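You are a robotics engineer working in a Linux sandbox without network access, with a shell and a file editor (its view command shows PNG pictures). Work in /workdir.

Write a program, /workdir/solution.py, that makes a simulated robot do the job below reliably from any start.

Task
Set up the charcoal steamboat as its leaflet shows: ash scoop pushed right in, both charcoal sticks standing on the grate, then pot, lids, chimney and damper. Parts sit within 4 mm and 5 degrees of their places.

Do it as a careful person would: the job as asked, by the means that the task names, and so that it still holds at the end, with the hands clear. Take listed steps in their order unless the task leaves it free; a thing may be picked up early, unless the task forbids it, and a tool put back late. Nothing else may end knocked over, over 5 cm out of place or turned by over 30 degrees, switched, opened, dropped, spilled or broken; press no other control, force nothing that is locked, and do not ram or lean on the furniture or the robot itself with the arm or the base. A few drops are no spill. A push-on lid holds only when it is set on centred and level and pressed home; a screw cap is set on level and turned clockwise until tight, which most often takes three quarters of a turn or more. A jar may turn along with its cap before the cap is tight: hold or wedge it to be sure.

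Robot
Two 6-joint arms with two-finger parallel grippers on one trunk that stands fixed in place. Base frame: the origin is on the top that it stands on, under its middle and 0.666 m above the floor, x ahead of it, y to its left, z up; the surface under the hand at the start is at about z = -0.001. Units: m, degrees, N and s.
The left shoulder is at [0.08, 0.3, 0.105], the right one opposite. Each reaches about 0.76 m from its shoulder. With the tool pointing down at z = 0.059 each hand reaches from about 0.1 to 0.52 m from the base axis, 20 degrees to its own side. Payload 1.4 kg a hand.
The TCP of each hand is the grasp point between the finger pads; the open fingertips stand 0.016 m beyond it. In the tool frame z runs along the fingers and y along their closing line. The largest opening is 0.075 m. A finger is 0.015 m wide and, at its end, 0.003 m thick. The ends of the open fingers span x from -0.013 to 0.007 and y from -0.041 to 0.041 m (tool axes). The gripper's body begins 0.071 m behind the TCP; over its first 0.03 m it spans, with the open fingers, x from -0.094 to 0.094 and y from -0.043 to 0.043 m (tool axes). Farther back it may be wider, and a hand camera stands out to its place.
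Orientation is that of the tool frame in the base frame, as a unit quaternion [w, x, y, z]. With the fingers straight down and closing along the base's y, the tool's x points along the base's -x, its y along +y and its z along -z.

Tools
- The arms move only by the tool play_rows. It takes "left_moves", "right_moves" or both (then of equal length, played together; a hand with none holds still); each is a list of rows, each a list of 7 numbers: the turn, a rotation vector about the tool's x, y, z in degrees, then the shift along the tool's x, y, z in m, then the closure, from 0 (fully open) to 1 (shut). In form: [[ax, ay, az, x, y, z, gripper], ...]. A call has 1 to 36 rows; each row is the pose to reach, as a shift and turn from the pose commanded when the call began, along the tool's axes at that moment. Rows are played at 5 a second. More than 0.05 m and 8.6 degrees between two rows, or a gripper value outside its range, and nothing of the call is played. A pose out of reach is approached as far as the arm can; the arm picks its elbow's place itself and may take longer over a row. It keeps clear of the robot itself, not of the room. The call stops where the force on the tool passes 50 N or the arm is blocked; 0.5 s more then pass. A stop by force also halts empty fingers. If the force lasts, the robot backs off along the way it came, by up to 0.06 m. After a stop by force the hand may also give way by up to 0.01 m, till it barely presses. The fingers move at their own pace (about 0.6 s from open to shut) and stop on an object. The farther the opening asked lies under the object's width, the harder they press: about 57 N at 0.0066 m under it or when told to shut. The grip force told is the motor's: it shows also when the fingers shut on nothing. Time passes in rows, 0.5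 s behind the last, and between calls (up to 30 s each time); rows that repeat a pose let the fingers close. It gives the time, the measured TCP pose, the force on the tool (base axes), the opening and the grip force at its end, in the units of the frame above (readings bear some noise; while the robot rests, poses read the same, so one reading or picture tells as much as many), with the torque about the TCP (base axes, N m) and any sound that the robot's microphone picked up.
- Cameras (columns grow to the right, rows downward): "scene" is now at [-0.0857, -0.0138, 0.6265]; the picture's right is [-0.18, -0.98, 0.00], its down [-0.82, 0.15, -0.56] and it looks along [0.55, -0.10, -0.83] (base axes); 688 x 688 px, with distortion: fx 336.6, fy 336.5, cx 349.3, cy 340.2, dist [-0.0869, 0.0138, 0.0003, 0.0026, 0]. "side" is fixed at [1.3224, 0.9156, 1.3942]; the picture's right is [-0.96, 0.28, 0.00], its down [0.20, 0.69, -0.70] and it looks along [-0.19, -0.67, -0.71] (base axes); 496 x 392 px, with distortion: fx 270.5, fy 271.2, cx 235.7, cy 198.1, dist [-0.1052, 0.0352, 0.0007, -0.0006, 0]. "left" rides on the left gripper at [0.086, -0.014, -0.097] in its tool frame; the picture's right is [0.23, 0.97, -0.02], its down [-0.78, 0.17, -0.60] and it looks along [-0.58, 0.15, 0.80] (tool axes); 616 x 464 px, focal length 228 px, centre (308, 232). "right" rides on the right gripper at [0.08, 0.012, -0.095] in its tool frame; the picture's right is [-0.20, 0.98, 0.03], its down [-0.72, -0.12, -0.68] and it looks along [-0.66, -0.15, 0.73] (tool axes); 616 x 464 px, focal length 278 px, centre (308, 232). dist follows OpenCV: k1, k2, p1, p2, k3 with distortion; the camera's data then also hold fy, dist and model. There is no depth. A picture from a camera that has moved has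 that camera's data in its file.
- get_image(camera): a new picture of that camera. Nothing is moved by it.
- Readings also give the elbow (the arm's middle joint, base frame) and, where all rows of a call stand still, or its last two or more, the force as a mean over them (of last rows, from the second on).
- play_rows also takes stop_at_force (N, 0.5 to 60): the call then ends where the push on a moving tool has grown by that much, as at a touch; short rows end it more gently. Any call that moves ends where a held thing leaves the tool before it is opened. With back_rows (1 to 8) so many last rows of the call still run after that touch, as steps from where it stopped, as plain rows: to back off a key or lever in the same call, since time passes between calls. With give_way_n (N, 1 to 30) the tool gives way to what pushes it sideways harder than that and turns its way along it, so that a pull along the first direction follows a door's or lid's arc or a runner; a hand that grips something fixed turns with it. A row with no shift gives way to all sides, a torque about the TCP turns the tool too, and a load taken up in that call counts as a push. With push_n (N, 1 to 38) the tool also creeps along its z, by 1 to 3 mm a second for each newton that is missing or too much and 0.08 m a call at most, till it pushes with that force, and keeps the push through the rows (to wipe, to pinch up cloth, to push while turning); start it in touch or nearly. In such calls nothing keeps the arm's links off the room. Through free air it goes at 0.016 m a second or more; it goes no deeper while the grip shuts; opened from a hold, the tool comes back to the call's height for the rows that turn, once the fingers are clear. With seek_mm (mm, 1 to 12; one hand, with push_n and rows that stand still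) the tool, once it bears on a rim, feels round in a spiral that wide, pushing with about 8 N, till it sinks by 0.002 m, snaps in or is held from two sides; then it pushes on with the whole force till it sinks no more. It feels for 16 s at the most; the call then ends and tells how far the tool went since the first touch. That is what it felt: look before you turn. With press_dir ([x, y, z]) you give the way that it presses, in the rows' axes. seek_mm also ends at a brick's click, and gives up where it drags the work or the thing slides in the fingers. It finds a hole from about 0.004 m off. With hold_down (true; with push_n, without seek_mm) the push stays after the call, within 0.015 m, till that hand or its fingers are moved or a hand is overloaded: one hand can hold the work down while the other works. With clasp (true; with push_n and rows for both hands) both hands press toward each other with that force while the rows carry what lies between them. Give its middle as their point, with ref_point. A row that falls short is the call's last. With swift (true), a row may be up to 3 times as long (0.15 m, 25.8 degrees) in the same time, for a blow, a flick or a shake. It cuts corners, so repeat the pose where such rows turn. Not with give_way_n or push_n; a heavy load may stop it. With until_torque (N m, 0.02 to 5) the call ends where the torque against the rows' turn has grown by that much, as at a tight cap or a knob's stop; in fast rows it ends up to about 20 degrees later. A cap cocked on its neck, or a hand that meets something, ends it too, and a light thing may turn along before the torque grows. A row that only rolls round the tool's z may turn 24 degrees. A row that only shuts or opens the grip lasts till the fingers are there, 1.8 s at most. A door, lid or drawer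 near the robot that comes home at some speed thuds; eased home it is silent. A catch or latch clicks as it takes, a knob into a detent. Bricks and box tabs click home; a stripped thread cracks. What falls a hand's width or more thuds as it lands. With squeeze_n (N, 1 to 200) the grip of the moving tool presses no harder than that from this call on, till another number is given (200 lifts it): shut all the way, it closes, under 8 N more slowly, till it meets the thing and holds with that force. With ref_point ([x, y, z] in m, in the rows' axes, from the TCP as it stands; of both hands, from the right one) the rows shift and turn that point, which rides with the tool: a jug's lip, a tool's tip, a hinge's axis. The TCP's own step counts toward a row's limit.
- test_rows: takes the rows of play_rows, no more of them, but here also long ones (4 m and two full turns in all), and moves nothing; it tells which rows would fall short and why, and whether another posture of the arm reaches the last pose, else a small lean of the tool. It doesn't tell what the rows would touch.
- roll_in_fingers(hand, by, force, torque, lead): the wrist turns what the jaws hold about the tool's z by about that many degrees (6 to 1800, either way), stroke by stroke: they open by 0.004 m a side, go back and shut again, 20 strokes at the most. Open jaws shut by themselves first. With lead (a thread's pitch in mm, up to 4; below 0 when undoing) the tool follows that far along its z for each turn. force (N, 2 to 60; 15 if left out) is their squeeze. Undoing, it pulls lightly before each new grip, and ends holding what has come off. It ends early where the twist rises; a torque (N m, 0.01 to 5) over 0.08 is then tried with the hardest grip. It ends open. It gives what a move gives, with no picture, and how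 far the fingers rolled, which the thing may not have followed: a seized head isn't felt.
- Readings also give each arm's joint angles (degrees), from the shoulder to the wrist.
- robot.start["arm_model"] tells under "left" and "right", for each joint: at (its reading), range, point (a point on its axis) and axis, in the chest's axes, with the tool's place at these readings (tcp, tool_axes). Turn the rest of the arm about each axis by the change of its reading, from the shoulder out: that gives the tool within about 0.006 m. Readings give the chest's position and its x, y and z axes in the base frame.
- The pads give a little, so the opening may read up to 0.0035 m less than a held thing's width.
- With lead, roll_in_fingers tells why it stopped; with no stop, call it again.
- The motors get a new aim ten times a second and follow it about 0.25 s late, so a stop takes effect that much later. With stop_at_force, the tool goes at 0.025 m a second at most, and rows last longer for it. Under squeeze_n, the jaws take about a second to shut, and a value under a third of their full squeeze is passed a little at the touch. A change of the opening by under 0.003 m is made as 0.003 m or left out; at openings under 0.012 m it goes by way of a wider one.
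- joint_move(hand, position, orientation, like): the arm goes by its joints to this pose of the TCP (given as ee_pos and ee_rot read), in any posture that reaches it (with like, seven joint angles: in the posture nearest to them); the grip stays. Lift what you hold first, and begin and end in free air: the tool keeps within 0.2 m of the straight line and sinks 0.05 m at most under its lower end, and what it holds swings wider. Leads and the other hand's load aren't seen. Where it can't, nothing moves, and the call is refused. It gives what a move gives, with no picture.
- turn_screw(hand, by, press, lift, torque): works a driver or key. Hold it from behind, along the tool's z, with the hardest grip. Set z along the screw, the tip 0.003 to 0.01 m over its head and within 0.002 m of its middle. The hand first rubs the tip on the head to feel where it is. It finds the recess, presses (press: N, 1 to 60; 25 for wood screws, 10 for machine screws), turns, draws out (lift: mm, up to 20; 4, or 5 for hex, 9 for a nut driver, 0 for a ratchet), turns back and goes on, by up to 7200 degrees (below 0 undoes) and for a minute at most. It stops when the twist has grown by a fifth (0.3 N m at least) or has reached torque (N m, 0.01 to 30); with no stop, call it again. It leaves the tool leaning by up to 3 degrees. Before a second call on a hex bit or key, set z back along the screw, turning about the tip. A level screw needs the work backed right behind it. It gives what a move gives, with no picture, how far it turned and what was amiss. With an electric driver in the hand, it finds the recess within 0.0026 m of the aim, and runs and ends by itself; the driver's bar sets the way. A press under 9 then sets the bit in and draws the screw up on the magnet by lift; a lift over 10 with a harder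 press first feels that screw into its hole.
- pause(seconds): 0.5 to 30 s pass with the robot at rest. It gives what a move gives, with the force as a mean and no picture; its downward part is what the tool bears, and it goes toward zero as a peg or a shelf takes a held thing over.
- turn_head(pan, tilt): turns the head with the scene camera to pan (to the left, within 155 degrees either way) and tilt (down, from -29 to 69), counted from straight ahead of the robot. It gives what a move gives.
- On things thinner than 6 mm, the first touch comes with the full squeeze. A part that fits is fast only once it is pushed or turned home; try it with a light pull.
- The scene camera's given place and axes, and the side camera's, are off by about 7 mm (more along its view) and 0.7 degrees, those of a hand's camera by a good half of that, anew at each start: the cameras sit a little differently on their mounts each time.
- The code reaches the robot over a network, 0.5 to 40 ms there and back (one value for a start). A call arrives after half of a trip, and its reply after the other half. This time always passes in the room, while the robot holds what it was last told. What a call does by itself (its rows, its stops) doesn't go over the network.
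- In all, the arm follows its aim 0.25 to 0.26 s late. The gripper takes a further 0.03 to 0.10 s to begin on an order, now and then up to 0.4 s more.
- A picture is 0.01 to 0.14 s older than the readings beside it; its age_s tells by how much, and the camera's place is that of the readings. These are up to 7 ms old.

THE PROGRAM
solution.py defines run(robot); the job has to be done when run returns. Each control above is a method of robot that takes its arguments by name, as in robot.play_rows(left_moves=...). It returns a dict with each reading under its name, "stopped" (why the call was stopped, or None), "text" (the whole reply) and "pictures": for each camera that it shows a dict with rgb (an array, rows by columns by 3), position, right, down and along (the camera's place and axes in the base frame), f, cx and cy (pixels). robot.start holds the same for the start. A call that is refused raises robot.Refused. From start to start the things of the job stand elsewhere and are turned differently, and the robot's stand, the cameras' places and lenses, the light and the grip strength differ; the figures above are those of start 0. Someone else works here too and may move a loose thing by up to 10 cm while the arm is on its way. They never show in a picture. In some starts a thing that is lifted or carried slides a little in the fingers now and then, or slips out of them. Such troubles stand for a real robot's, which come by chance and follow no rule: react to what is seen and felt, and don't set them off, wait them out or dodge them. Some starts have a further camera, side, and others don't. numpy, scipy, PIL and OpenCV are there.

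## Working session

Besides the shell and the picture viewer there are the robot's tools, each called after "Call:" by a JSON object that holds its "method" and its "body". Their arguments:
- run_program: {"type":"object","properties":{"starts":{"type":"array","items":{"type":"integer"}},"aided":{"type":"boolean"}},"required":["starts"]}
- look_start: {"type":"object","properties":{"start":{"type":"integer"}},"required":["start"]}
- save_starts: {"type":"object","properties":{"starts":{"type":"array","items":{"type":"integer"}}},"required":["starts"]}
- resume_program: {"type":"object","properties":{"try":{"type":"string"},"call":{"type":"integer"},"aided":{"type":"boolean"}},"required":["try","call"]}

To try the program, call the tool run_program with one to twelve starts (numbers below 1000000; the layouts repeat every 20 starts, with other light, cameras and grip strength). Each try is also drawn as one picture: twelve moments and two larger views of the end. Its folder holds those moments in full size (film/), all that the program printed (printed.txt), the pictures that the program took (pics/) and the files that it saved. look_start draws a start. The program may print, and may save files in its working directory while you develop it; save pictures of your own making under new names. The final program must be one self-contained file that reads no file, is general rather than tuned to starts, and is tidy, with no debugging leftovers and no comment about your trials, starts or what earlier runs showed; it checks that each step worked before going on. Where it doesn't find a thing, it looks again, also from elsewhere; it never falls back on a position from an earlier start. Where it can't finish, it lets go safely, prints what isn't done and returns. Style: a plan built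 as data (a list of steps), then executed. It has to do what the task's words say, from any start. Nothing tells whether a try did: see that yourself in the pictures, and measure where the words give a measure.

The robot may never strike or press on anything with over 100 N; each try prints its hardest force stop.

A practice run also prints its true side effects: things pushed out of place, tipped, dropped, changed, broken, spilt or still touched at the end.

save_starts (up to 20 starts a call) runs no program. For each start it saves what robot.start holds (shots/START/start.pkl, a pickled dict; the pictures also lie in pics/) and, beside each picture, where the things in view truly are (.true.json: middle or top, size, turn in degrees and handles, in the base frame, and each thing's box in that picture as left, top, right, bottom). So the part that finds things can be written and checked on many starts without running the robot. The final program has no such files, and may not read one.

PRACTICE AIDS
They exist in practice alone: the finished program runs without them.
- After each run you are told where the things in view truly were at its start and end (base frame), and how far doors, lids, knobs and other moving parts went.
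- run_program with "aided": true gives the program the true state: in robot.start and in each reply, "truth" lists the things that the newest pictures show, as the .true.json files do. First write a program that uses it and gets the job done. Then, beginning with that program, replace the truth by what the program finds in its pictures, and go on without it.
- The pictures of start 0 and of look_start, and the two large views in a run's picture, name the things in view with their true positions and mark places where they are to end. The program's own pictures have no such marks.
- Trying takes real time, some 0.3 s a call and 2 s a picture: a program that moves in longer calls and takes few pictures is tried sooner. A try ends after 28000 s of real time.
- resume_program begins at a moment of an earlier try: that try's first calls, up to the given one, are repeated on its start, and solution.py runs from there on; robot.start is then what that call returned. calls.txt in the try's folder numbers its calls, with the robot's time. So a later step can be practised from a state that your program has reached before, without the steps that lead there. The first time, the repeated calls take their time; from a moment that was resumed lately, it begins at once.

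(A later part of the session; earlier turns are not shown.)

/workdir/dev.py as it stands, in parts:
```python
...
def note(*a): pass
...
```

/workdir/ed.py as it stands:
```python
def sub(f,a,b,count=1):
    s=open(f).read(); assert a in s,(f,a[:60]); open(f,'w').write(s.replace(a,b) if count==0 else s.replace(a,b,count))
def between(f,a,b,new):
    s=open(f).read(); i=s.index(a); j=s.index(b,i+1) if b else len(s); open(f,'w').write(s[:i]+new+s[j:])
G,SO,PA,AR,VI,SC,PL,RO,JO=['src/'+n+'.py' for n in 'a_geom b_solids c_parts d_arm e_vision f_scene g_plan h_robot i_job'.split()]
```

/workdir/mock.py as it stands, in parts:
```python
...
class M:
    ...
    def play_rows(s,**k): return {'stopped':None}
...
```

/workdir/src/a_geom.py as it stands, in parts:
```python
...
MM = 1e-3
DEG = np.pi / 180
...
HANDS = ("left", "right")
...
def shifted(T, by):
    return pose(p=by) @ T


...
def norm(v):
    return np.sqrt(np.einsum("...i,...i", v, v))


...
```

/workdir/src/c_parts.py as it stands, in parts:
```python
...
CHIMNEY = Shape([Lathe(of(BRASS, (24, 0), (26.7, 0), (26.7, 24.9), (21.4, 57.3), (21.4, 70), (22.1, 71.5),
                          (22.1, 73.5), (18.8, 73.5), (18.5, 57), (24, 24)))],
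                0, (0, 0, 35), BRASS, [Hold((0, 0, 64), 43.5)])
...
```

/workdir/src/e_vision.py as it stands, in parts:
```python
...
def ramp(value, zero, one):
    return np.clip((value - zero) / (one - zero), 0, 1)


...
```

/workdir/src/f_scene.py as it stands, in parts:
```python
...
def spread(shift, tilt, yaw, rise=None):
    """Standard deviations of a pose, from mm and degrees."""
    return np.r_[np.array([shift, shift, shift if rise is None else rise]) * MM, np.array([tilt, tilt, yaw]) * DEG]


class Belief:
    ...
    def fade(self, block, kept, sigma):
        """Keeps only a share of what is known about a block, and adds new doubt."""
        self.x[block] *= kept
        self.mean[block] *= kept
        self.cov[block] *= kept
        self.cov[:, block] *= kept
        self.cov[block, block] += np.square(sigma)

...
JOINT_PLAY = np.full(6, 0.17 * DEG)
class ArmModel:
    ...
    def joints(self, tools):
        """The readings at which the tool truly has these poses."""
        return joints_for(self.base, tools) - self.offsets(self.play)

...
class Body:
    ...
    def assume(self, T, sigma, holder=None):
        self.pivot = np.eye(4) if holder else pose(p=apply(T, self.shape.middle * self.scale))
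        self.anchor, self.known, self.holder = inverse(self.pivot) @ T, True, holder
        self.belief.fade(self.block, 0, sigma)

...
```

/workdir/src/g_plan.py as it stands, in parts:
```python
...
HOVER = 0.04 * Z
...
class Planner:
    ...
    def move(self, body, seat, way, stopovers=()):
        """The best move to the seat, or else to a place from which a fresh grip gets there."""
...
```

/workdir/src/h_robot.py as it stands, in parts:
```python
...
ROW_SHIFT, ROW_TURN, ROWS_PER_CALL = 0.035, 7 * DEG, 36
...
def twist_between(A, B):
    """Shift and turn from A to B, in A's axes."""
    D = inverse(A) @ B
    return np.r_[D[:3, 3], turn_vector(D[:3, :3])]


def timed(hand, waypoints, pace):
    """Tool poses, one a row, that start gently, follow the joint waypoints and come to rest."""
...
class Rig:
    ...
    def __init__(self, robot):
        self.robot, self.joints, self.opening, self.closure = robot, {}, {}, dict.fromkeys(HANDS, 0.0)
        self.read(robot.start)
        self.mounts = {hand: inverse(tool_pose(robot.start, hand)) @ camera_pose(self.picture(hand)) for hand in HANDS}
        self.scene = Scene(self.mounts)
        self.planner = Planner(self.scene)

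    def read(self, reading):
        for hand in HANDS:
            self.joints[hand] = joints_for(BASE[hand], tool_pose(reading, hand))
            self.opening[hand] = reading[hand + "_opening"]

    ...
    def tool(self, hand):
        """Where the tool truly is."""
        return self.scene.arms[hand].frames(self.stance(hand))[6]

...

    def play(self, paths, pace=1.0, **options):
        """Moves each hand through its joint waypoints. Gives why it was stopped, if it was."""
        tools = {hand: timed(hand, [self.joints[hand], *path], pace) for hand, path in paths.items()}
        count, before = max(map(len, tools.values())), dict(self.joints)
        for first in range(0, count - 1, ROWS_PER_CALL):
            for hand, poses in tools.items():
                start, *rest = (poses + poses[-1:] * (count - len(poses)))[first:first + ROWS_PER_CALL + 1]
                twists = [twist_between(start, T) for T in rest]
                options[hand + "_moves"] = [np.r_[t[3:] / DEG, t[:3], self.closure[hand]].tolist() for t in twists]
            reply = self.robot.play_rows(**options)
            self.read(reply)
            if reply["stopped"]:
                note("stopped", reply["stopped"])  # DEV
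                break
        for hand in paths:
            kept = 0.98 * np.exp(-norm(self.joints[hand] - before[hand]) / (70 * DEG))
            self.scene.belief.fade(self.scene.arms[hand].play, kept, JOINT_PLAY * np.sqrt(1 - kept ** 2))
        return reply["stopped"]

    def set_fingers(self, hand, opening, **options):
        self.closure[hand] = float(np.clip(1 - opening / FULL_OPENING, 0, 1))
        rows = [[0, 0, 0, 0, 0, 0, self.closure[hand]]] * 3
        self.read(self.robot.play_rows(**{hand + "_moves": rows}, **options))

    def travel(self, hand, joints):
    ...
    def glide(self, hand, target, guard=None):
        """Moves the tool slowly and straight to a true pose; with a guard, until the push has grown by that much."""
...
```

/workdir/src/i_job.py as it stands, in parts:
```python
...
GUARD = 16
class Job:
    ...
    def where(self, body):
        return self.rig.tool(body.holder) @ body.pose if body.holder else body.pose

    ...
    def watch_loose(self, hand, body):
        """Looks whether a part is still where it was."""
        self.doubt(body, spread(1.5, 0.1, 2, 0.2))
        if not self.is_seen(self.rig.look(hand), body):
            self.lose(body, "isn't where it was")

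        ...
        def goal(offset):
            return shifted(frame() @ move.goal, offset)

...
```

```bash
cd /workdir && cat src/i_job.py; cat tail.py build.py ed.py dev.py sv.py
```

```text
# ---------------------------------------------------------------- the job

Step = collections.namedtuple("Step", "what shape on seat yaw way")


def from_above(*heights):
    return [(0, 0, height) for height in (*heights, -1.5)]


# Seats are in mm and degrees in the frame of the part that takes them; a way lists offsets from the seat.
PLAN = [
    Step("the ash scoop pushed into the stand", SCOOP, "stand", (0, -38.3, 11.8), 0,
         [(0, -76, 40), (0, -76, 2), (0, -56, 2), (0, -12, 1.5), (0, 1.5, 0)]),
    Step("the grate in the stand", GRATE, "stand", (0, 0, 44.7), 0, from_above(55, 34)),
    Step("one charcoal stick standing on the grate", STICK, "grate", (21, 0, 5.5), 0, from_above(52, 27, 5)),
    Step("the other charcoal stick standing on the grate", STICK, "grate", (-21, 0, 5.5), 0, from_above(52, 27, 5)),
    Step("the pot on the stand", POT, "stand", (0, 0, 66), 0, from_above(48, 14)),
    Step("one half lid on the pot", LID, "pot", (0.8, 0, 61.9), 90, from_above(35, 13)),
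    Step("the other half lid on the pot", LID, "pot", (-0.8, 0, 61.9), -90, from_above(35, 13, 6)),
    Step("the chimney on the pot", CHIMNEY, "pot", (0, 0, 91.5), 0, from_above(40, 22)),
    Step("the damper in the chimney", DAMPER, "chimney", (0, 0, 63.8), 0, from_above(32, 13)),
]
ATTEMPTS = 8
SQUEEZE = 35
GUARD = 16


class Job:
    """Carries out the plan's steps and checks each of them with the cameras."""

    def __init__(self, robot):
        self.rig = Rig(robot)
        self.scene, self.planner = self.rig.scene, self.rig.planner
        self.placed = {}

    # ------------------------------------------------------------ seeing

    def where(self, body):
        return self.rig.tool(body.holder) @ body.pose if body.holder else body.pose

    def frame(self, step):
        """The pose of the part that takes the step's part."""
        return self.scene.parts[step.on].pose

    def seat(self, step):
        return self.frame(step) @ flat_pose(np.array(step.seat) * MM * self.scene.parts[step.on].scale, step.yaw * DEG)

    def off(self, body, goal):
        """How far a part is from a goal: the shift of its middle, and the angle."""
        T, middle = self.where(body), body.shape.middle * body.scale
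        goal = max(body.alike(goal), key=lambda alike: np.trace(alike[:3, :3].T @ T[:3, :3]))
        turned = twist_between(T, goal)[3:]
        return apply(T, middle) - apply(goal, middle), norm(turned if body.shape.period else turned[:2])

    def sits(self, body, goal):
        shift, angle = self.off(body, goal)
        note("sits?", body.name, shift / MM, angle / DEG)  # DEV
        return norm(shift) < 3 * MM and angle < 4 * DEG

    def is_seen(self, views, body):
        share, count = self.scene.support(views, body)
        return share > 0.4 and count > 10

    def look_round(self, points, distance, elevation):
        """Views of each point from the empty hands, each from another side."""
        views, hands = [], [hand for hand in HANDS if not self.scene.held(hand)]
        for point, hand in itertools.product(points, hands):
            with contextlib.suppress(Trouble):
                self.rig.face(hand, point, distance, elevation, [view.camera[:3, 3] for view in views[-4:]])
                views += self.rig.look(hand)
        return views

    def search(self, body):
        """Looks for a lost part, first round where it was last, then all over the board."""
        board = self.scene.board
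        all_over = apply(board.pose, corners((-0.75, 0, 0.75), (-1, 0.5), [0]) * BOARD.high * board.scale)
        views = []
        for points in ([body.middle * [1, 1, 0]] * 3, all_over):
            views += self.look_round(points, 0.28, 60 * DEG)
            snapshot(self.scene, views, 2, body)  # DEV
            if views and self.scene.find(views, body):
                self.scene.fit(self.scene.best_views(views, body, 5), [body], (3, 2), fresh=False)
                self.scene.belief.keep()
                self.doubt(body, spread(1, 0.3, 1, 0.3))
                note("found", body.name, body.middle / MM, yaw_of(body.pose) / DEG, tilt_of(body.pose) / DEG)  # DEV
                return
        raise Trouble(f"the {body.name} is nowhere to be seen")

    def doubt(self, body, sigma):
        self.scene.belief.fade(body.block, 1, sigma)

    def lose(self, body, why):
        body.assume(self.where(body), spread(4, 4, 4))
        body.known = False
        raise Trouble(f"the {body.name} {why}")

    def watch_loose(self, hand, body):
        """Looks whether a part is still where it was."""
        self.doubt(body, spread(1.5, 0.1, 2, 0.2))
        if not self.is_seen(self.rig.look(hand), body):
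            self.lose(body, "isn't where it was")

    def watch_held(self, body, width, *hands):
        """Feels whether a part is still in the fingers, and looks how it sits there."""
        if self.rig.opening[body.holder] < 0.6 * width:
            self.lose(body, "has left the fingers")
        views = self.rig.look(*hands)
        if not self.is_seen(views, body):
            note("held part badly seen")  # DEV

    # ------------------------------------------------------------ handling

    def fetch(self, move):
        """Sends the other hand to watch the goal, and picks the part up."""
        rig, body, hand, arm = self.rig, move.body, move.hand, self.scene.arms[move.hand]
        stations = arm.joints(np.array([shifted(body.pose, HOVER), shifted(move.goal, move.way[0]), move.goal]) @ move.grip)
        swept = self.planner.sweep(hand, resample(stations, 15 * DEG), move.width,
                                   [moved_beads(inverse(move.grip), body.spheres)])
        rig.face(other(hand), move.goal[:3, 3], 0.2, 35 * DEG, [(move.goal @ move.grip @ arm.mount)[:3, 3]], swept)
        if rig.travel(hand, stations[0]):
            raise Trouble(f"the {hand} arm was stopped on its way")
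        self.watch_loose(hand, body)
        rig.set_fingers(hand, move.width + FINGER_ROOM)
        rig.glide(hand, shifted(body.pose, 0.75 * HOVER) @ move.grip, GUARD)
        rig.glide(hand, shifted(body.pose, 4 * MM * Z) @ move.grip, GUARD)
        self.watch_loose(hand, body)
        for _ in range(3):
            rig.glide(hand, body.pose @ move.grip, GUARD)
            miss = norm(twist_between(rig.tool(hand), body.pose @ move.grip)[:3])
            if miss < MM:
                break
        if miss > 4 * MM:
            raise Trouble(f"the fingers don't get down to the {body.name}")
        rig.set_fingers(hand, 0, squeeze_n=200 if body.shape is POT else SQUEEZE)
        note("opening", rig.opening[hand] / MM, "for", move.width / MM)  # DEV
        if abs(rig.opening[hand] + MM - move.width) > 6 * MM:
            self.lose(body, "isn't between the fingers")
        body.assume(inverse(rig.tool(hand)) @ body.pose, spread(1.2, 2.5, 2.5), hand)
        rig.glide(hand, shifted(rig.tool(hand), HOVER))
        self.watch_held(body, move.width, hand)

    def line_up(self, body, width, goal):
        """Steers a held part to a pose by sight. `goal` gives that pose as it is believed to be."""
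        hand = body.holder
        for _ in range(4):
            self.rig.glide(hand, goal() @ inverse(body.pose), GUARD)
            self.watch_held(body, width, *HANDS)
            shift, angle = self.off(body, goal())
            note("line up", shift / MM, angle / DEG)  # DEV
            if norm(shift * [1, 1, 0.6]) < 0.8 * MM and angle < 1.2 * DEG:
                return

    def deliver(self, move, frame):
        """Brings the held part along its way to the goal, which stays fixed to the frame, and lets go of it."""
        rig, body, hand = self.rig, move.body, move.hand

        def goal(offset):
            return shifted(frame() @ move.goal, offset)

        if np.isinf(self.planner.costs_as_held(body, move.width, [goal(0 * Z)], move.way)[0]):
            note("infeasible as held")  # DEV
        stopped = rig.travel(hand, self.scene.arms[hand].joints(goal(move.way[0]) @ inverse(body.pose)))
        self.watch_held(body, move.width, *HANDS)
        if stopped:
            raise Trouble(f"the {hand} arm was stopped on its way")
        for _ in range(3):
            for offset in move.way[1:-1]:
                self.line_up(body, move.width, functools.partial(goal, offset))
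            rig.glide(hand, goal(move.way[-1]) @ inverse(body.pose), GUARD)
            self.watch_held(body, move.width, *HANDS)
            if self.sits(body, goal(0 * Z)):
                return self.let_go(hand, move.way[0] * Z)
            rig.glide(hand, goal(move.way[1]) @ inverse(body.pose), GUARD)
        raise Trouble(f"the {body.name} doesn't go home")

    def let_go(self, hand, rise):
        rig, body = self.rig, self.scene.held(hand)
        body.assume(self.where(body), spread(1.2, 1.5, 2))
        rig.set_fingers(hand, rig.opening[hand] + FINGER_ROOM)
        rig.glide(hand, shifted(rig.tool(hand), rise), GUARD)
        if not self.is_seen(rig.look(*HANDS), body):
            self.lose(body, "didn't stay where it was put")

    def recover(self):
        """Gets both hands free and into the air after trouble."""
        rig = self.rig
        for hand in HANDS:
            body = self.scene.held(hand)
            if body:
                rig.glide(hand, shifted(rig.tool(hand), HOVER), GUARD)
                places = sorted(self.planner.free_places(body, self.where(body)),
                                key=lambda place: norm(twist_between(place, self.where(body)) * [5, 5, 5, 1, 1, 1]))[:150]
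                costs = self.planner.costs_as_held(body, rig.opening[hand], places, LOWERING)
                self.deliver(Move(0, body, hand, None, rig.opening[hand], places[costs.argmin()], LOWERING), pose)
            elif rig.closure[hand]:
                rig.set_fingers(hand, rig.opening[hand] + (FINGER_ROOM if rig.closure[hand] == 1 else 0))
                rig.glide(hand, shifted(rig.tool(hand), HOVER), GUARD)

    # ------------------------------------------------------------ steps

    def attempt(self, step):
        """Makes one move toward the step's end. Gives the part once it sits in its seat."""
        for body in self.scene.parts.values():
            if not body.known:
                self.search(body)
        seat, frame = self.seat(step), self.frame(step)
        loose = [body for body in self.scene.parts.values() if body.shape is step.shape and body not in self.placed.values()]
        way = np.array(step.way) * MM * loose[0].scale @ frame[:3, :3].T
        stopovers = [seat @ flat_pose(0 * Z, yaw * DEG) @ flip for yaw in range(10, 360, 20)
                     for flip in loose[0].flips() if step.shape is STICK]
        move = min((self.planner.move(body, seat, way, stopovers) for body in loose), key=lambda move: move.cost)
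        note("MOVE", move.body.name, move.hand, "cost", move.cost, "to", move.goal[:3, 3] / MM, "tilt", np.arctan2(*-(move.goal @ move.grip)[2, [0, 2]]) / DEG, "width", move.width / MM)  # DEV
        if np.isinf(move.cost):
            self.lose(move.body, "can't be taken where it seems to be")
        self.fetch(move)
        self.deliver(move._replace(goal=inverse(frame) @ move.goal), functools.partial(self.frame, step))
        return move.body if self.sits(move.body, self.seat(step)) else None

    def perform(self, step):
        for _ in range(ATTEMPTS):
            try:
                body = self.attempt(step)
                if body:
                    self.placed[step.what] = body
                    return
            except Trouble as trouble:
                print(f"Trying again, as {trouble}.")
                note("TROUBLE", trouble)  # DEV
                self.recover()
        raise Trouble("all attempts failed")


def run(robot):
    job = Job(robot)
    try:
        job.rig.survey()
        for step in PLAN:
            job.perform(step)
    except Trouble as trouble:
        print(f"Stopping, as {trouble}.")
    missing = [step.what for step in PLAN if step.what not in job.placed]
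    print("Not done: " + "; ".join(missing) + "." if missing else "The steamboat is set up.")


# dev recorder
import copy, pickle, time, traceback
np.set_printoptions(precision=1, suppress=True, linewidth=200)
LOG, SNAPS, PICS = [], [], [0]
Shape.__deepcopy__ = lambda self, memo: self


def note(*a):
    with open("notes.txt", "a") as f:
        print(f"[{len(LOG)} {time.time() - T0:.0f}s]", *[f"{x:.1f}" if isinstance(x, float) else x for x in a], file=f)


def snapshot(scene, views, kind, body=None):
    for k, v in enumerate(views):
        if not hasattr(v, "call"):
            v.call = [i for i, l in enumerate(LOG) if l[0] == "get_image"][k - len(views)]
    SNAPS.append((kind, len(LOG), copy.deepcopy(scene), [(v.call, v.hand, dict(v.stances), v.camera) for v in views], body and body.name))
    if kind == 1:
        sup = {b.name: [scene.support([v], b) for v in views[:2]] for b in scene.bodies}
        note("  look", len(SNAPS) - 1, *[v.hand[0] for v in views[:2]], *[n[0] + n.split()[-1][1:4] + ("*" if scene.parts.get(n) and scene.parts[n].holder else "") + ":" + "/".join(f"{s * 10:.0f}" if c > 12 else "-" for s, c in x) for n, x in sup.items() if max(c for s, c in x) > 12])


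class Recorder:
    def __init__(self, robot):
        self.robot, self.start, self.Refused = robot, robot.start, robot.Refused

    def __getattr__(self, name):
        def call(**k):
            r = getattr(self.robot, name)(**k)
            s = dict(r)
            if s.get("pictures"):
                s["pictures"] = {h: dict(p, rgb=cv2.imencode(".png", np.asarray(p["rgb"], np.uint8))[1]) for h, p in s["pictures"].items()}
            LOG.append((name, k, s))
            if len(LOG) > MAXCALLS:
                raise RuntimeError("too many calls")
            return r
        return call


real_run = run


def run(robot):
    global T0
    T0 = time.time()
    try:
        real_run(Recorder(robot))
    except Exception:
        print(traceback.format_exc()[-1200:])
    print(f"{time.time() - T0:.0f} s real, {time.process_time():.0f} s cpu")
    class P(pickle.Pickler):
        def persistent_id(self, o):
            if isinstance(o, Shape):
                return next(k for k, v in globals().items() if v is o)
            if isinstance(o, type) and globals().get(o.__name__) is o:
                return o.__name__
    with open("log.pkl", "wb") as f:
        P(f).dump(({k: v for k, v in robot.start.items() if k != "pictures"}, LOG, SNAPS))
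import glob,sys
s=''.join(open(f).read() for f in sorted(glob.glob('src/?_*.py')))
if 'final' in sys.argv: s=''.join(l for l in s.splitlines(True) if '# DEV' not in l)
else: s+=open('tail.py').read()+f"\nMAXCALLS={sys.argv[1] if len(sys.argv)>1 else 900}\n"
open('solution.py','w').write(s); compile(s,'solution.py','exec'); print(len(s.splitlines()),'lines')
def sub(f,a,b,count=1):
    s=open(f).read(); assert a in s,(f,a[:60]); open(f,'w').write(s.replace(a,b) if count==0 else s.replace(a,b,count))
def between(f,a,b,new):
    s=open(f).read(); i=s.index(a); j=s.index(b,i+1) if b else len(s); open(f,'w').write(s[:i]+new+s[j:])
G,SO,PA,AR,VI,SC,PL,RO,JO=['src/'+n+'.py' for n in 'a_geom b_solids c_parts d_arm e_vision f_scene g_plan h_robot i_job'.split()]
import os; os.environ['OMP_NUM_THREADS']=os.environ['OPENBLAS_NUM_THREADS']='1'
import glob,pickle,time,sys
for f in sorted(glob.glob('src/?_*.py')): exec(compile(open(f).read(),f,'exec'))
cv2.setNumThreads(1)
from mont import mont
np.set_printoptions(precision=2,suppress=True,linewidth=220)
TRUTH=pickle.load(open('v/truth.pkl','rb'))
def readpose(r,h):
    q=list(r[h+'_ee_rot']); return pose(Rotation.from_quat(q[1:]+q[:1]).as_matrix(),r[h+'_ee_pos'])
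def campose(p): return pose(Rotation.from_matrix(np.array([p['right'],p['down'],p['along']]).T).as_matrix(),p['position'])
def loadsurvey(s):
    st,log=pickle.load(open(glob.glob(f'runs/00[67]_start{s}/log.pkl')[0],'rb'))
    M={h:inverse(readpose(st,h))@campose(st['pictures'][h]) for h in HANDS}; sc=Scene(M); views=[]
    for h,r,im in log:
        p=im['pictures'][h]; o=other(h)
        S={h:Stance(joints_for(BASE[h],campose(p)@inverse(M[h])),r[h+'_opening'],sc.belief.add(JOINT_PLAY)),o:Stance(joints_for(BASE[o],readpose(r,o)),r[o+'_opening'],sc.arms[o].play)}
        views.append(View(h,p,S,sc.arms[h].gains))
    return sc,views
def draw(sc,v,z=1):
    im=cv2.resize(np.uint8(np.clip(v.image[:,:,::-1],0,255)*np.where(v.free,1,.75)[...,None]),None,fx=z,fy=z,interpolation=cv2.INTER_CUBIC)
    for b in sc.bodies:
        l=sc.outline(v,b)
        if not len(l.points): continue
        g=v.find_edges(*l[1:],np.full(len(l.points),1.5))[1]
        for u,w in zip((l.pixels+.5)*z-.5,g): cv2.circle(im,tuple(np.round(u*16).astype(int)),14,(255,60,0) if w>.12 else (255,0,255),-1,cv2.LINE_AA,4)
    return im[::-1,::-1]
def truescale(tr):
    t={x['name'].split()[-1]:x for x in tr}
    return np.sum([t['pot']['size'][0],t['pot']['size'][1],t['stand']['size'][0],t['lid']['size'][0]])/(.25+.2062+.1696+.1945),np.sum([t[n]['size'][2] for n in('pot','stand','chimney','grate')])/(.11+.07415+.07317+.04677)
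def compare(sc,tr):
    bs=[b for b in sc.parts.values() if b.known and not b.holder]; A=np.array([b.middle for b in bs])
    ts=[min([x for x in tr if x['name'].endswith(b.name.split()[-1])],key=lambda x:norm(x['centre']-b.middle)) for b in bs]; B=np.array([t['centre'] for t in ts])
    a,b=A[:,0]+1j*A[:,1],B[:,0]+1j*B[:,1]; w=np.ones(len(a))
    for i in range(8):
        ma,mb=np.average(a,weights=w),np.average(b,weights=w); th=np.angle((w*(b-mb)*np.conj(a-ma)).sum()); e=(a-ma)*np.exp(1j*th)+mb-b; w=1/(1+(abs(e)/.002)**2)
    dz=A[:,2]-B[:,2]; dz-=np.median(dz); out={}
    for bd,t,x,z in zip(bs,ts,e,dz):
        out[bd.name]=(abs(x)*1000,z*1000,wrap(yaw_of(bd.pose)+th-t['yaw']*DEG,bd.shape.period)/DEG if bd.shape.period and not t['tilt'] else 0,tilt_of(bd.pose)/DEG-t['tilt'])
    return out
def restore(s):
    sc,views=loadsurvey(s); x,bs,M=pickle.load(open(f'v/S{s}.pkl','rb'))
    for h,a in sc.arms.items():
        a.mount=M[h]; own=[v for v in views if v.hand==h]; a.gains=grey_balance([v.image for v in own])
        for v in own: v.image*=a.gains
    sc.belief.x=x.copy(); sc.belief.mean=x.copy(); sc.belief.cov*=1e-3
    for n,b in [('board',sc.board),*sc.parts.items()]:
        b.assume(bs[n][1],spread(1,.1,1,.2)); b.known=bs[n][0]
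    for v in views: sc.aim(v)
    return sc,views
def note(*a): pass
def snapshot(*a): pass
class Run:
    def __init__(s,name):
        s.dir=sorted(glob.glob(f'runs/*_start{name}') or glob.glob(f'runs/{name}'))[-1]
        class U(pickle.Unpickler):
            def persistent_load(u,k): return globals()[k]
        s.start,s.log,s.snaps=U(open(s.dir+'/log.pkl','rb')).load()
    def picture(s,call):
        (h,p),=s.log[call][2]['pictures'].items(); return dict(p,rgb=cv2.imdecode(p['rgb'],1))
    def snap(s,i):
        import copy
        kind,n,sc,vs,name=s.snaps[i]; sc=pickle.loads(pickle.dumps(sc)); views=[]
        sc.board.shape=BOARD
        for k,b in sc.parts.items(): b.shape=PARTS[k]
        for call,h,st,cam in vs:
            v=View(h,s.picture(call),st,sc.arms[h].gains); v.call=call; sc.aim(v); views.append(v)
            if kind==2: v.camera=cam
        return sc,views
    def truth(s,i): return [t for call,*_ in s.snaps[i][3][-2:] for t in s.log[call][2].get('truth',[])]
def crop(sc,v,name,size=600,margin=1.3,marks=True):
    b=sc.parts[name]; u=v.project(b.points(sc.pose_in(v,b))); u=np.clip(u,0,[616,464]); c=(u.min(0)+u.max(0))/2; n=int(max(np.ptp(u,axis=0).max()*margin,40)); z=size/n
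    im=cv2.warpAffine(np.uint8(np.clip(v.image[:,:,::-1]/255,0,1)**.8*255*np.where(v.free,1,.8)[...,None]),np.array([[z,0,size/2-z*c[0]],[0,z,size/2-z*c[1]]]),(size,size),flags=cv2.INTER_CUBIC)
    for b in sc.bodies if marks else ():
        l=sc.outline(v,b)
        if not len(l.points): continue
        g=v.find_edges(*l[1:],np.full(len(l.points),1.5))[1]
        for u,w in zip((l.pixels-c)*z+size/2,g): cv2.circle(im,tuple(np.round(u*16).astype(int)),18,(255,60,0) if w>.12 else (0,255,0),-1,cv2.LINE_AA,4)
    return im[::-1,::-1]
from dev import *
R=Run(sys.argv[1]); ims=[]; L=[]
for i in map(int,sys.argv[3:]):
    sc,views=R.snap(abs(i))
    for v in views[:6]: ims.append(draw(sc,v) if sys.argv[2]=='all' else crop(sc,v,sys.argv[2],marks=i>=0)); L.append(f'{i} {v.hand}')
mont(ims,'v/a.png',2 if len(ims) in(2,4) else 3,L,1 if len(ims)<5 else .8)
```

```bash
cd /workdir && ls runs runs/009_start20 && head -150 runs/009_start20/notes.txt | cut -c1-170
```

```text
runs:
002_start0
003_start0
003_start10
003_start11
003_start13
004_start0
004_start10
004_start11
005_start0
006_start20
006_start21
006_start22
006_start23
006_start24
006_start25
006_start26
006_start27
006_start28
006_start29
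007_start30
007_start31
007_start32
007_start33
007_start34
007_start35
007_start36
007_start37
007_start38
007_start39
008_start38
009_start20

runs/009_start20:
calls.txt
film
film.png
log.pkl
notes.txt
pics
printed.txt
solution.py
[24 44s]   look 0 l r boar:9/8 stan:9/7 pot:8/9 fid:9/9 sid:-/9 grat:9/9 scoo:6/9 chim:9/8 damp:8/6 stic:8/-
[24 44s] MOVE scoop right cost 2.0 to [272.3 -78.5  10.4] tilt -10.0 width 19.2
[28 69s]   look 2 r boar:9 stan:9 fid:9 sid:8 scoo:7
[30 71s]   glide right [ 2.  -1.5 -6.8] left [ 0.3  1.1 -0.2] 0.4
[31 73s]   glide right [  0.3   1.1 -26.2] left [-0.8  0.7 -0.5] 0.3
[32 74s]   look 4 r boar:9 stan:9 fid:9 sid:7 scoo:7
[33 76s]   glide right [-0.5  0.1 -4.7] left [-0.8 -1.  -0.8] 0.2
[34 79s]   glide right [-0.8 -1.  -0.8] left [-1.   0.1 -0.7] 0.1
[35 81s]   glide right [-1.   0.1 -0.7] left [-0.5 -0.3 -0.4] 0.5
[36 85s] opening 19.4 for 19.2
[37 89s]   glide right [ 0.  0. 40.] left [-0.3  0.7  3.1] 0.5
[38 90s]   look 6 r boar:9 stan:9 fid:9 scoo*:7
[42 108s]   look 8 l r boar:8/8 stan:9/7 pot:7/9 fid:9/- grat:9/- scoo*:6/7 chim:8/- damp:8/-
[43 112s]   glide right [  1.3   0.3 -34.4] left [ 1.2 -0.5  0.3] 0.6
[45 113s]   look 10 l r boar:7/7 stan:8/8 pot:6/8 fid:2/- grat:9/- scoo*:3/5 chim:9/- damp:8/-
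[45 113s] line up [-0.8  0.5 -0.8] 0.5
[46 116s]   glide right [ 0.7 -0.3  0.4] left [ 0.3 -0.   0.9] 0.3
[48 117s]   look 12 l r boar:7/7 stan:8/8 pot:7/9 fid:2/- grat:9/- scoo*:3/6 chim:9/- damp:8/-
[48 117s] line up [ 0.4 -0.3 -0.8] 0.7
[49 120s]   glide right [18.6 -0.3  1. ] left [-0.2 -0.5 -0.6] 0.7
[51 121s]   look 14 l r boar:7/7 stan:8/8 pot:7/8 grat:9/- scoo*:0/6 chim:9/- damp:8/-
[51 121s] line up [0.6 0.6 0.5] 0.9
[52 123s]   glide right [-0.4 -0.9 -0. ] left [-0.4  0.1 -0.1] 0.2
[54 125s]   look 16 l r boar:7/8 stan:7/8 pot:7/9 grat:9/- scoo*:0/6 chim:9/- damp:8/-
[54 125s] line up [ 1.4 -0.4 -0.2] 0.5
[55 127s]   glide right [-1.3  0.3  0.5] left [ 0.8  0.4 -0.4] 0.2
[57 128s]   look 18 l r boar:7/8 stan:7/8 pot:7/8 grat:9/- scoo*:0/6 chim:8/- damp:8/-
[57 128s] line up [ 0.7 -0.8  0.1] 0.2
[58 130s]   glide right [-0.6  0.8  0.1] left [0.3 0.5 0.3] 0.3
[60 132s]   look 20 l r boar:7/8 stan:8/8 pot:7/8 grat:9/- scoo*:0/6 chim:9/- damp:8/-
[60 132s] line up [ 0.5 -0.3  0.1] 0.5
[61 137s]   glide right [41.4 -1.  -0.2] left [ 3.2  0.2 -0.2] 0.5
[63 139s]   look 22 l r boar:8/9 stan:8/8 pot:7/8 grat:9/- scoo*:-/8 chim:6/- damp:8/-
[63 139s] line up [-4.   1.  -0.1] 0.9
[64 143s]   glide right [ 3.8 -0.7 -0.6] left [-0.3  0.  -0.2] 0.5
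[66 144s]   look 24 l r boar:8/9 stan:8/8 pot:7/8 grat:9/- scoo*:-/7 chim:6/- damp:8/-
[66 144s] line up [ 1.  -0.  -0.7] 0.8
[67 147s]   glide right [-1.1  0.3  0.5] left [ 0.1  0.5 -0.4] 0.5
[69 149s]   look 26 l r boar:8/9 stan:8/8 pot:7/8 grat:9/- scoo*:-/7 chim:6/- damp:8/-
[69 149s] line up [ 0.9 -0.6  0. ] 0.5
[70 151s]   glide right [-0.9  0.7 -0.1] left [-0.9  0.3  0.3] 0.2
[72 152s]   look 28 l r boar:8/9 stan:8/8 pot:8/8 grat:9/- scoo*:-/7 chim:6/- damp:8/-
[72 152s] line up [ 1.2  0.3 -0.4] 0.4
[73 155s]   glide right [11.6 -0.5 -1. ] left [ 3.2 -0.3 -0.8] 0.8
[75 156s]   look 30 l r boar:8/9 stan:9/8 pot:7/7 grat:9/- scoo*:-/7 chim:7/- damp:8/-
[75 156s] sits? scoop [-1.  -0.1  1.2] 0.8
[77 161s]   glide right [ 0.   0.  34.8] left [-0.4 -0.9  0.7] 0.1
[79 162s]   look 32 l r boar:9/8 stan:8/8 pot:8/8 grat:9/8 scoo:7/8 chim:8/- damp:8/6
[79 162s] sits? scoop [-1.5 -0.2 -0.2] 0.8
[79 163s] MOVE grate right cost 0.2 to [309.2 -79.6  39.3] tilt 9.9 width 10.8
[82 173s]   look 34 r boar:9 stan:9 pot:7 grat:10 ftic:9
[84 176s]   glide right [  0.1   1.8 -12.1] left [0.1 1.  2.7] 0.4
[85 178s]   glide right [  0.1   1.  -23.3] left [-0.3 -2.  -2.5] 0.3
[86 178s]   look 36 r boar:9 stan:9 pot:7 grat:10 ftic:9
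[87 179s]   glide right [-1.5 -1.4 -6.3] left [0.4 0.3 1.8] 0.1
[88 180s]   glide right [0.4 0.3 1.8] left [ 0.4 -0.1  0.5] 0.2
[89 182s] opening 10.1 for 10.8
[90 185s]   glide right [ 0.  0. 40.] left [-0.4 -0.8  0.2] 0.1
[91 186s]   look 38 r boar:8 stan:9 pot:8 grat*:10 ftic:9 stic:8
[94 192s]   look 40 l r boar:9/9 stan:9/9 pot:8/9 fid:7/- sid:9/- grat*:8/9 scoo:6/6 chim:9/9 damp:8/7 ftic:7/8 stic:-/7
[95 195s]   glide right [  2.5  -0.7 -19.1] left [ 0.7  0.5 -0.9] 0.1
[97 196s]   look 42 l r boar:9/9 stan:9/8 pot:8/9 sid:9/- grat*:7/9 scoo:5/7 chim:8/9 damp:8/6 ftic:7/9 stic:-/7
[97 196s] line up [-0.8 -0.9  0.9] 0.3
[98 198s]   glide right [ 0.8  1.  -0.9] left [ 0.6  0.3 -0. ] 0.1
[100 200s]   look 44 l r boar:9/9 stan:9/8 pot:8/9 sid:9/- grat*:6/8 scoo:6/7 chim:8/9 damp:8/6 ftic:7/9 stic:-/7
[100 200s] line up [-0.  -0.9  0. ] 0.2
[101 202s]   glide right [ 0.  1. -0.] left [-0.6 -0.6 -0.1] 0.4
[103 203s]   look 46 l r boar:9/9 stan:9/8 pot:8/9 sid:9/- grat*:7/8 scoo:6/7 chim:8/9 damp:8/6 ftic:7/9 stic:-/7
[103 203s] line up [ 1.5 -0.3  0.1] 0.4
[104 205s]   glide right [-1.5  0.3 -0.1] left [-0.8 -1.8  0.6] 0.2
[106 207s]   look 48 l r boar:9/9 stan:9/8 pot:8/9 sid:9/- grat*:6/8 scoo:6/7 chim:8/9 damp:8/6 ftic:8/9 stic:-/7
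[106 207s] line up [ 1.4  1.1 -0.9] 0.1
[107 210s]   glide right [ -1.5  -1.1 -29.9] left [ 1.5 -0.2 -2.1] 0.2
[109 212s]   look 50 l r boar:9/9 stan:9/10 pot:8/8 sid:9/- grat*:-/5 scoo:6/8 chim:8/9 damp:8/6 ftic:8/8 stic:-/6
[109 212s] sits? grate [-1.3  0.2  0.8] 0.3
[111 217s]   glide right [ 0.   0.  47.7] left [-1.2 -1.1  0.7] 0.4
[113 218s]   look 52 l r boar:9/9 stan:9/9 pot:8/9 sid:9/- grat:7/9 scoo:6/7 chim:8/9 damp:8/6 ftic:7/9 stic:-/7
[113 218s] sits? grate [-1.2 -0.5 -0.5] 0.5
[113 221s] MOVE first stick left cost 2.1 to [309.1 -60.2  43.3] tilt 30.3 width 23.4
[117 234s]   look 54 l boar:8 stan:9 pot:8 chim:9 damp:7 ftic:9 stic:9
[119 237s]   glide left [  0.2   1.4 -11.5] left [-0.8 -0.3  0.6] 0.2
[120 239s]   glide left [ -0.8  -0.3 -25.4] left [-0.4  0.7 -0.5] 0.3
[121 240s]   look 56 l boar:8 stan:8 pot:7 chim:8 damp:7 ftic:9 stic:9
[122 241s]   glide left [-0.4  1.1 -4.3] left [-0.5 -0.2  0.6] 0.5
[123 244s] opening 23.1 for 23.4
[124 247s]   glide left [ 0.  0. 40.] left [-0.4  0.6  0.5] 0.2
[125 248s]   look 58 l boar:8 stan:8 pot:8 chim:9 damp:7 ftic*:9 stic:9
[128 257s]   look 60 l r boar:9/8 stan:9/8 pot:6/- fid:8/- sid:9/- grat:8/8 scoo:8/7 chim:9/8 damp:7/5 ftic*:8/8
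[129 260s]   glide left [ -1.8  -4.8 -18.5] left [-1.1  1.8 -2. ] 0.6
[131 261s]   look 62 l r boar:9/8 stan:9/8 pot:5/- fid:7/- sid:8/- grat:7/7 scoo:7/7 chim:9/8 damp:8/5 ftic*:8/-
[131 261s] line up [ 0.8 -1.9  1.1] 1.0
[132 264s]   glide left [-0.9  1.8 -1.1] left [-0.  -0.   1.7] 0.2
[134 265s]   look 64 l r boar:9/8 stan:9/8 pot:5/- fid:7/- sid:8/- grat:8/6 scoo:8/7 chim:9/8 damp:8/5 ftic*:8/-
[134 265s] line up [-0.8 -0.5 -2.4] 0.7
[135 267s]   glide left [0.8 0.5 2.4] left [-0.3  0.5  0.5] 0.3
[137 269s]   look 66 l r boar:9/8 stan:9/8 pot:5/- fid:7/- sid:9/- grat:7/7 scoo:8/7 chim:9/8 damp:8/5 ftic*:8/-
[137 269s] line up [-0.8 -1.1 -0.7] 0.5
[138 271s]   glide left [0.7 1.1 0.7] left [-1.2  0.2 -1.3] 0.5
[140 272s]   look 68 l r boar:9/8 stan:9/8 pot:5/- fid:8/- sid:9/- grat:8/7 scoo:8/7 chim:9/8 damp:7/5 ftic*:8/-
[140 272s] line up [ 0.8 -0.6  1.2] 0.4
[141 275s]   glide left [ -0.7   0.5 -20.2] left [ 0.3 -0.4 -1.9] 0.3
[143 276s]   look 70 l r boar:8/8 stan:9/8 pot:5/- fid:7/- sid:8/- grat:7/4 scoo:8/7 chim:8/8 damp:8/5 ftic*:7/-
[143 277s] line up [-0.1  0.7  1.9] 0.3
[144 279s]   glide left [ 0.1 -0.6 -1.9] left [-0.1 -1.1  0.2] 0.3
[146 280s]   look 72 l r boar:9/8 stan:9/8 pot:5/- fid:7/- sid:8/- grat:7/3 scoo:8/7 chim:9/8 damp:8/5 ftic*:7/-
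[146 280s] line up [-0.4  1.2 -0.8] 0.3
[147 282s]   glide left [ 0.4 -1.1  0.8] left [-0.4 -0.5  0.7] 0.2
[149 284s]   look 74 l r boar:9/8 stan:9/8 pot:5/- fid:7/- sid:8/- grat:7/4 scoo:8/7 chim:8/8 damp:8/5 ftic*:7/-
[149 284s] line up [ 0.1  0.5 -1.2] 0.3
[150 286s]   glide left [-0.1 -0.5  1.2] left [-1.5  0.3 -0.6] 0.5
[152 288s]   look 76 l r boar:9/8 stan:9/8 pot:5/- fid:7/- sid:8/- grat:7/4 scoo:8/7 chim:9/8 damp:8/5 ftic*:7/-
[152 288s] line up [ 0.7 -0.7  0.7] 0.5
[153 290s]   glide left [-0.6  0.6 -6.3] left [-0.9  0.8 -1.9] 0.4
[155 291s]   look 78 l r boar:9/8 stan:9/8 pot:4/- fid:7/- sid:8/- grat:7/4 scoo:7/7 chim:9/8 damp:8/5
[155 291s] sits? first stick [ 0.6 -0.9  0.6] 0.2
[157 296s]   glide left [ 0.  0. 45.] left [-0.5  0.5  0.6] 0.2
[159 298s]   look 80 l r boar:9/8 stan:9/8 pot:6/- fid:9/- sid:9/- grat:8/6 scoo:8/7 chim:9/8 damp:7/5 ftic:8/8
[159 298s] sits? first stick [ 0.6 -0.5  0.6] 0.6
[159 299s] MOVE second stick left cost 3.2 to [307.4 -99.5  43.7] tilt 29.9 width 27.0
[162 309s]   look 82 l boar:9 pot:7 stic:9
[164 311s]   glide left [ 0.6  2.6 -9.9] left [ 1.1 -0.5  0.9] 0.3
[165 313s]   glide left [  1.1  -0.5 -25.1] left [-0.7  0.1 -0.1] 0.4
[166 314s]   look 84 l boar:9 pot:3 stic:9
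[167 315s]   glide left [-1.   1.  -3.9] left [ 0.3 -0.7 -0.5] 0.2
[168 318s] opening 26.4 for 27.0
[169 321s]   glide left [ 0.  0. 40.] left [-1.2  0.6  0.1] 0.2
[170 322s]   look 86 l boar:9 pot:7 stic*:9
[174 335s]   look 88 l r boar:9/8 stan:9/8 pot:-/8 fid:9/- grat:9/6 scoo:8/7 chim:9/- damp:7/- ftic:-/4 stic*:9/7
[175 338s]   glide left [ -0.6  -5.5 -20.2] left [-0.5  1.6  1.6] 0.2
[177 340s]   look 90 l r boar:9/9 stan:9/8 pot:-/8 fid:9/- grat:7/5 scoo:8/7 chim:9/- damp:7/- ftic:8/4 stic*:7/-
[177 340s] line up [-0.4 -1.7 -2.7] 0.6
[178 342s]   glide left [0.5 1.8 2.7] left [-1.6  1.1 -0.9] 0.3
[180 344s]   look 92 l r boar:9/9 stan:9/8 pot:-/8 fid:9/- grat:8/5 scoo:8/7 chim:9/- damp:7/- ftic:8/4 stic*:8/-
[180 344s] line up [-0.4 -2.2  0.5] 0.2
[181 346s]   glide left [ 0.4  2.2 -0.5] left [-0.6  0.9 -0.5] 0.2
[183 348s]   look 94 l r boar:9/8 stan:9/8 pot:-/8 fid:9/- grat:8/5 scoo:7/7 chim:9/- damp:7/- ftic:8/4 stic*:8/-
[183 348s] line up [ 0.4 -0.9  0.3] 0.3
[184 350s]   glide left [-0.3  0.9 -0.3] left [ 0.8 -1.4  1.3] 0.3
[186 352s]   look 96 l r boar:9/8 stan:9/8 pot:-/7 fid:9/- grat:6/4 scoo:8/7 chim:9/- damp:7/- ftic:8/- stic*:8/-
[186 352s] line up [-1.5  1.1 -1.8] 0.5
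[187 354s]   glide left [  1.5  -1.  -17.2] left [-0.5 -0.7 -2.4] 0.4
[189 356s]   look 98 l r boar:9/8 stan:9/7 pot:-/8 fid:9/- grat:3/4 scoo:8/7 chim:9/- damp:7/- ftic:5/- stic*:8/-
[189 356s] line up [0.2 1.1 2.1] 0.5
[190 358s]   glide left [-0.1 -1.2 -2.1] left [-0.9  1.4 -1.3] 0.7
[192 360s]   look 100 l r boar:8/8 stan:9/7 pot:-/8 fid:8/- grat:3/5 scoo:8/7 chim:9/- damp:7/- ftic:4/- stic*:7/-
[192 360s] line up [ 1.1 -1.1  1.3] 0.7
[193 362s]   glide left [-1.   1.  -1.3] left [-0.8  0.5 -0.2] 0.5
[195 364s]   look 102 l r boar:8/8 stan:9/7 pot:-/8 fid:8/- grat:3/4 scoo:8/7 chim:9/- damp:6/- ftic:2/- stic*:8/-
[195 364s] line up [ 0.6 -0.6 -0.5] 0.6
[196 366s]   glide left [-0.6  0.5  0.5] left [ 0.3  0.5 -0.5] 0.2
```

View /workdir/start0/pics/000_scene.png

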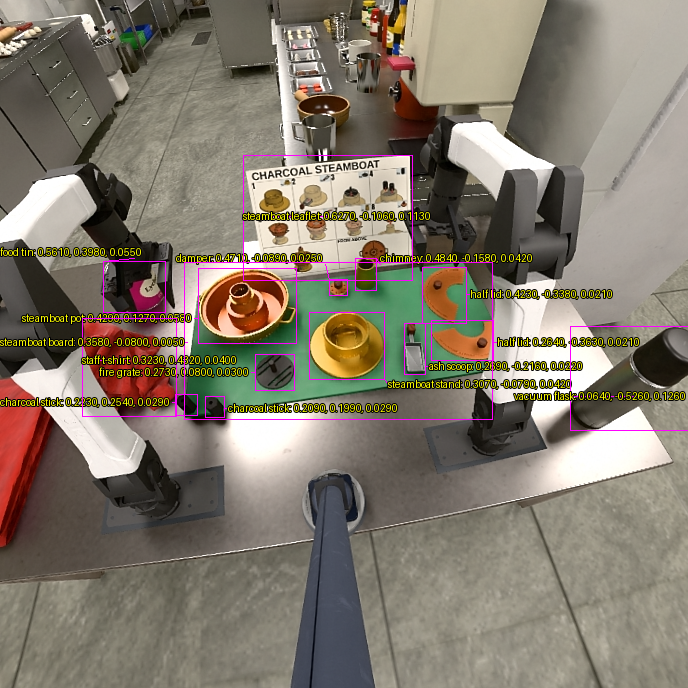

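```bash
cd /workdir && cat > e1.py <<'EOF'
from ed import *
sub(RO,'''        self.read(robot.start)
''','''        self.read(robot.start)
        self.commanded, self.lead = dict(self.joints), {hand: np.zeros(6) for hand in HANDS}
''')
between(RO,'    def play(','    def set_fingers','''    def play(self, paths, pace=1.0, **options):
        """Moves each hand through its joint waypoints. Gives why it was stopped, if it was.
        The command leads by as much as the soft joints have lately trailed it."""
        tools = {hand: timed(hand, [self.commanded[hand], *(path + self.lead[hand])], pace) for hand, path in paths.items()}
        count, before = max(map(len, tools.values())), dict(self.joints)
        for first in range(0, count - 1, ROWS_PER_CALL):
            for hand, poses in tools.items():
                start, *rest = (poses + poses[-1:] * (count - len(poses)))[first:first + ROWS_PER_CALL + 1]
                twists = [twist_between(start, T) for T in rest]
                options[hand + "_moves"] = [np.r_[t[3:] / DEG, t[:3], self.closure[hand]].tolist() for t in twists]
            reply = self.robot.play_rows(**options)
            self.read(reply)
            if reply["stopped"]:
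                note("stopped", reply["stopped"], reply[hand + "_ft_force"])  # DEV
                break
        for hand, path in paths.items():
            aim = self.joints[hand] if reply["stopped"] else path[-1]
            self.commanded[hand], short = aim + self.lead[hand], aim - self.joints[hand]
            self.lead[hand] = self.lead[hand] + short * (0.4 + 0.6 * ramp(norm(short), 0.7 * DEG, 1.5 * DEG))
            kept = 0.98 * np.exp(-norm(self.joints[hand] - before[hand]) / (70 * DEG))
            self.scene.belief.fade(self.scene.arms[hand].play, kept, JOINT_PLAY * np.sqrt(1 - kept ** 2))
        return reply["stopped"]

''')
sub(JO,'return norm(shift) < 3 * MM and angle < 4 * DEG','return norm(shift * [1, 1, 0.6]) < 3.5 * MM and angle < 5 * DEG')
sub(JO,'''        rig.glide(hand, shifted(body.pose, 0.75 * HOVER) @ move.grip, GUARD)
        rig.glide(hand, shifted(body.pose, 4 * MM * Z) @ move.grip, GUARD)
        self.watch_loose(hand, body)
        for _ in range(3):
            rig.glide(hand, body.pose @ move.grip, GUARD)
            miss = norm(twist_between(rig.tool(hand), body.pose @ move.grip)[:3])
            if miss < MM:
                break
        if miss > 4 * MM:
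''','''        rig.glide(hand, shifted(body.pose, 0.75 * HOVER) @ move.grip, GUARD)
        for _ in range(3):
            rig.glide(hand, body.pose @ move.grip, GUARD)
            self.watch_loose(hand, body)
            miss = norm(twist_between(rig.tool(hand), body.pose @ move.grip)[:3])
            if miss < 1.6 * MM:
                break
        if miss > 4 * MM:
''')
sub(JO,'''        rig.glide(hand, shifted(rig.tool(hand), HOVER))
''','''        self.unloaded_lead = rig.lead[hand]
        rig.glide(hand, shifted(rig.tool(hand), HOVER))
''')
sub(JO,'''        self.placed = {}
''','''        self.placed, self.unloaded_lead = {}, None
''')
sub(JO,'''        for _ in range(4):
            self.rig.glide(hand, goal()''','''        for _ in range(3):
            self.rig.glide(hand, goal()''')
sub(JO,'if norm(shift * [1, 1, 0.6]) < 0.8 * MM and angle < 1.2 * DEG:','if norm(shift * [1, 1, 0.6]) < (0.8 if body.shape is CHIMNEY else 1.7) * MM and angle < 1.5 * DEG:')
sub(JO,'''        body.assume(self.where(body), spread(1.2, 1.5, 2))
        rig.set_fingers''','''        if norm(rig.lead[hand] - self.unloaded_lead) > DEG:
            rig.lead[hand] = self.unloaded_lead
            rig.glide(hand, rig.tool(hand))
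        rig.lead[hand] = self.unloaded_lead
        body.assume(self.where(body), spread(1.2, 1.5, 2))
        rig.set_fingers''')
EOF
python e1.py && python build.py 420
```

```text
1659 lines
```

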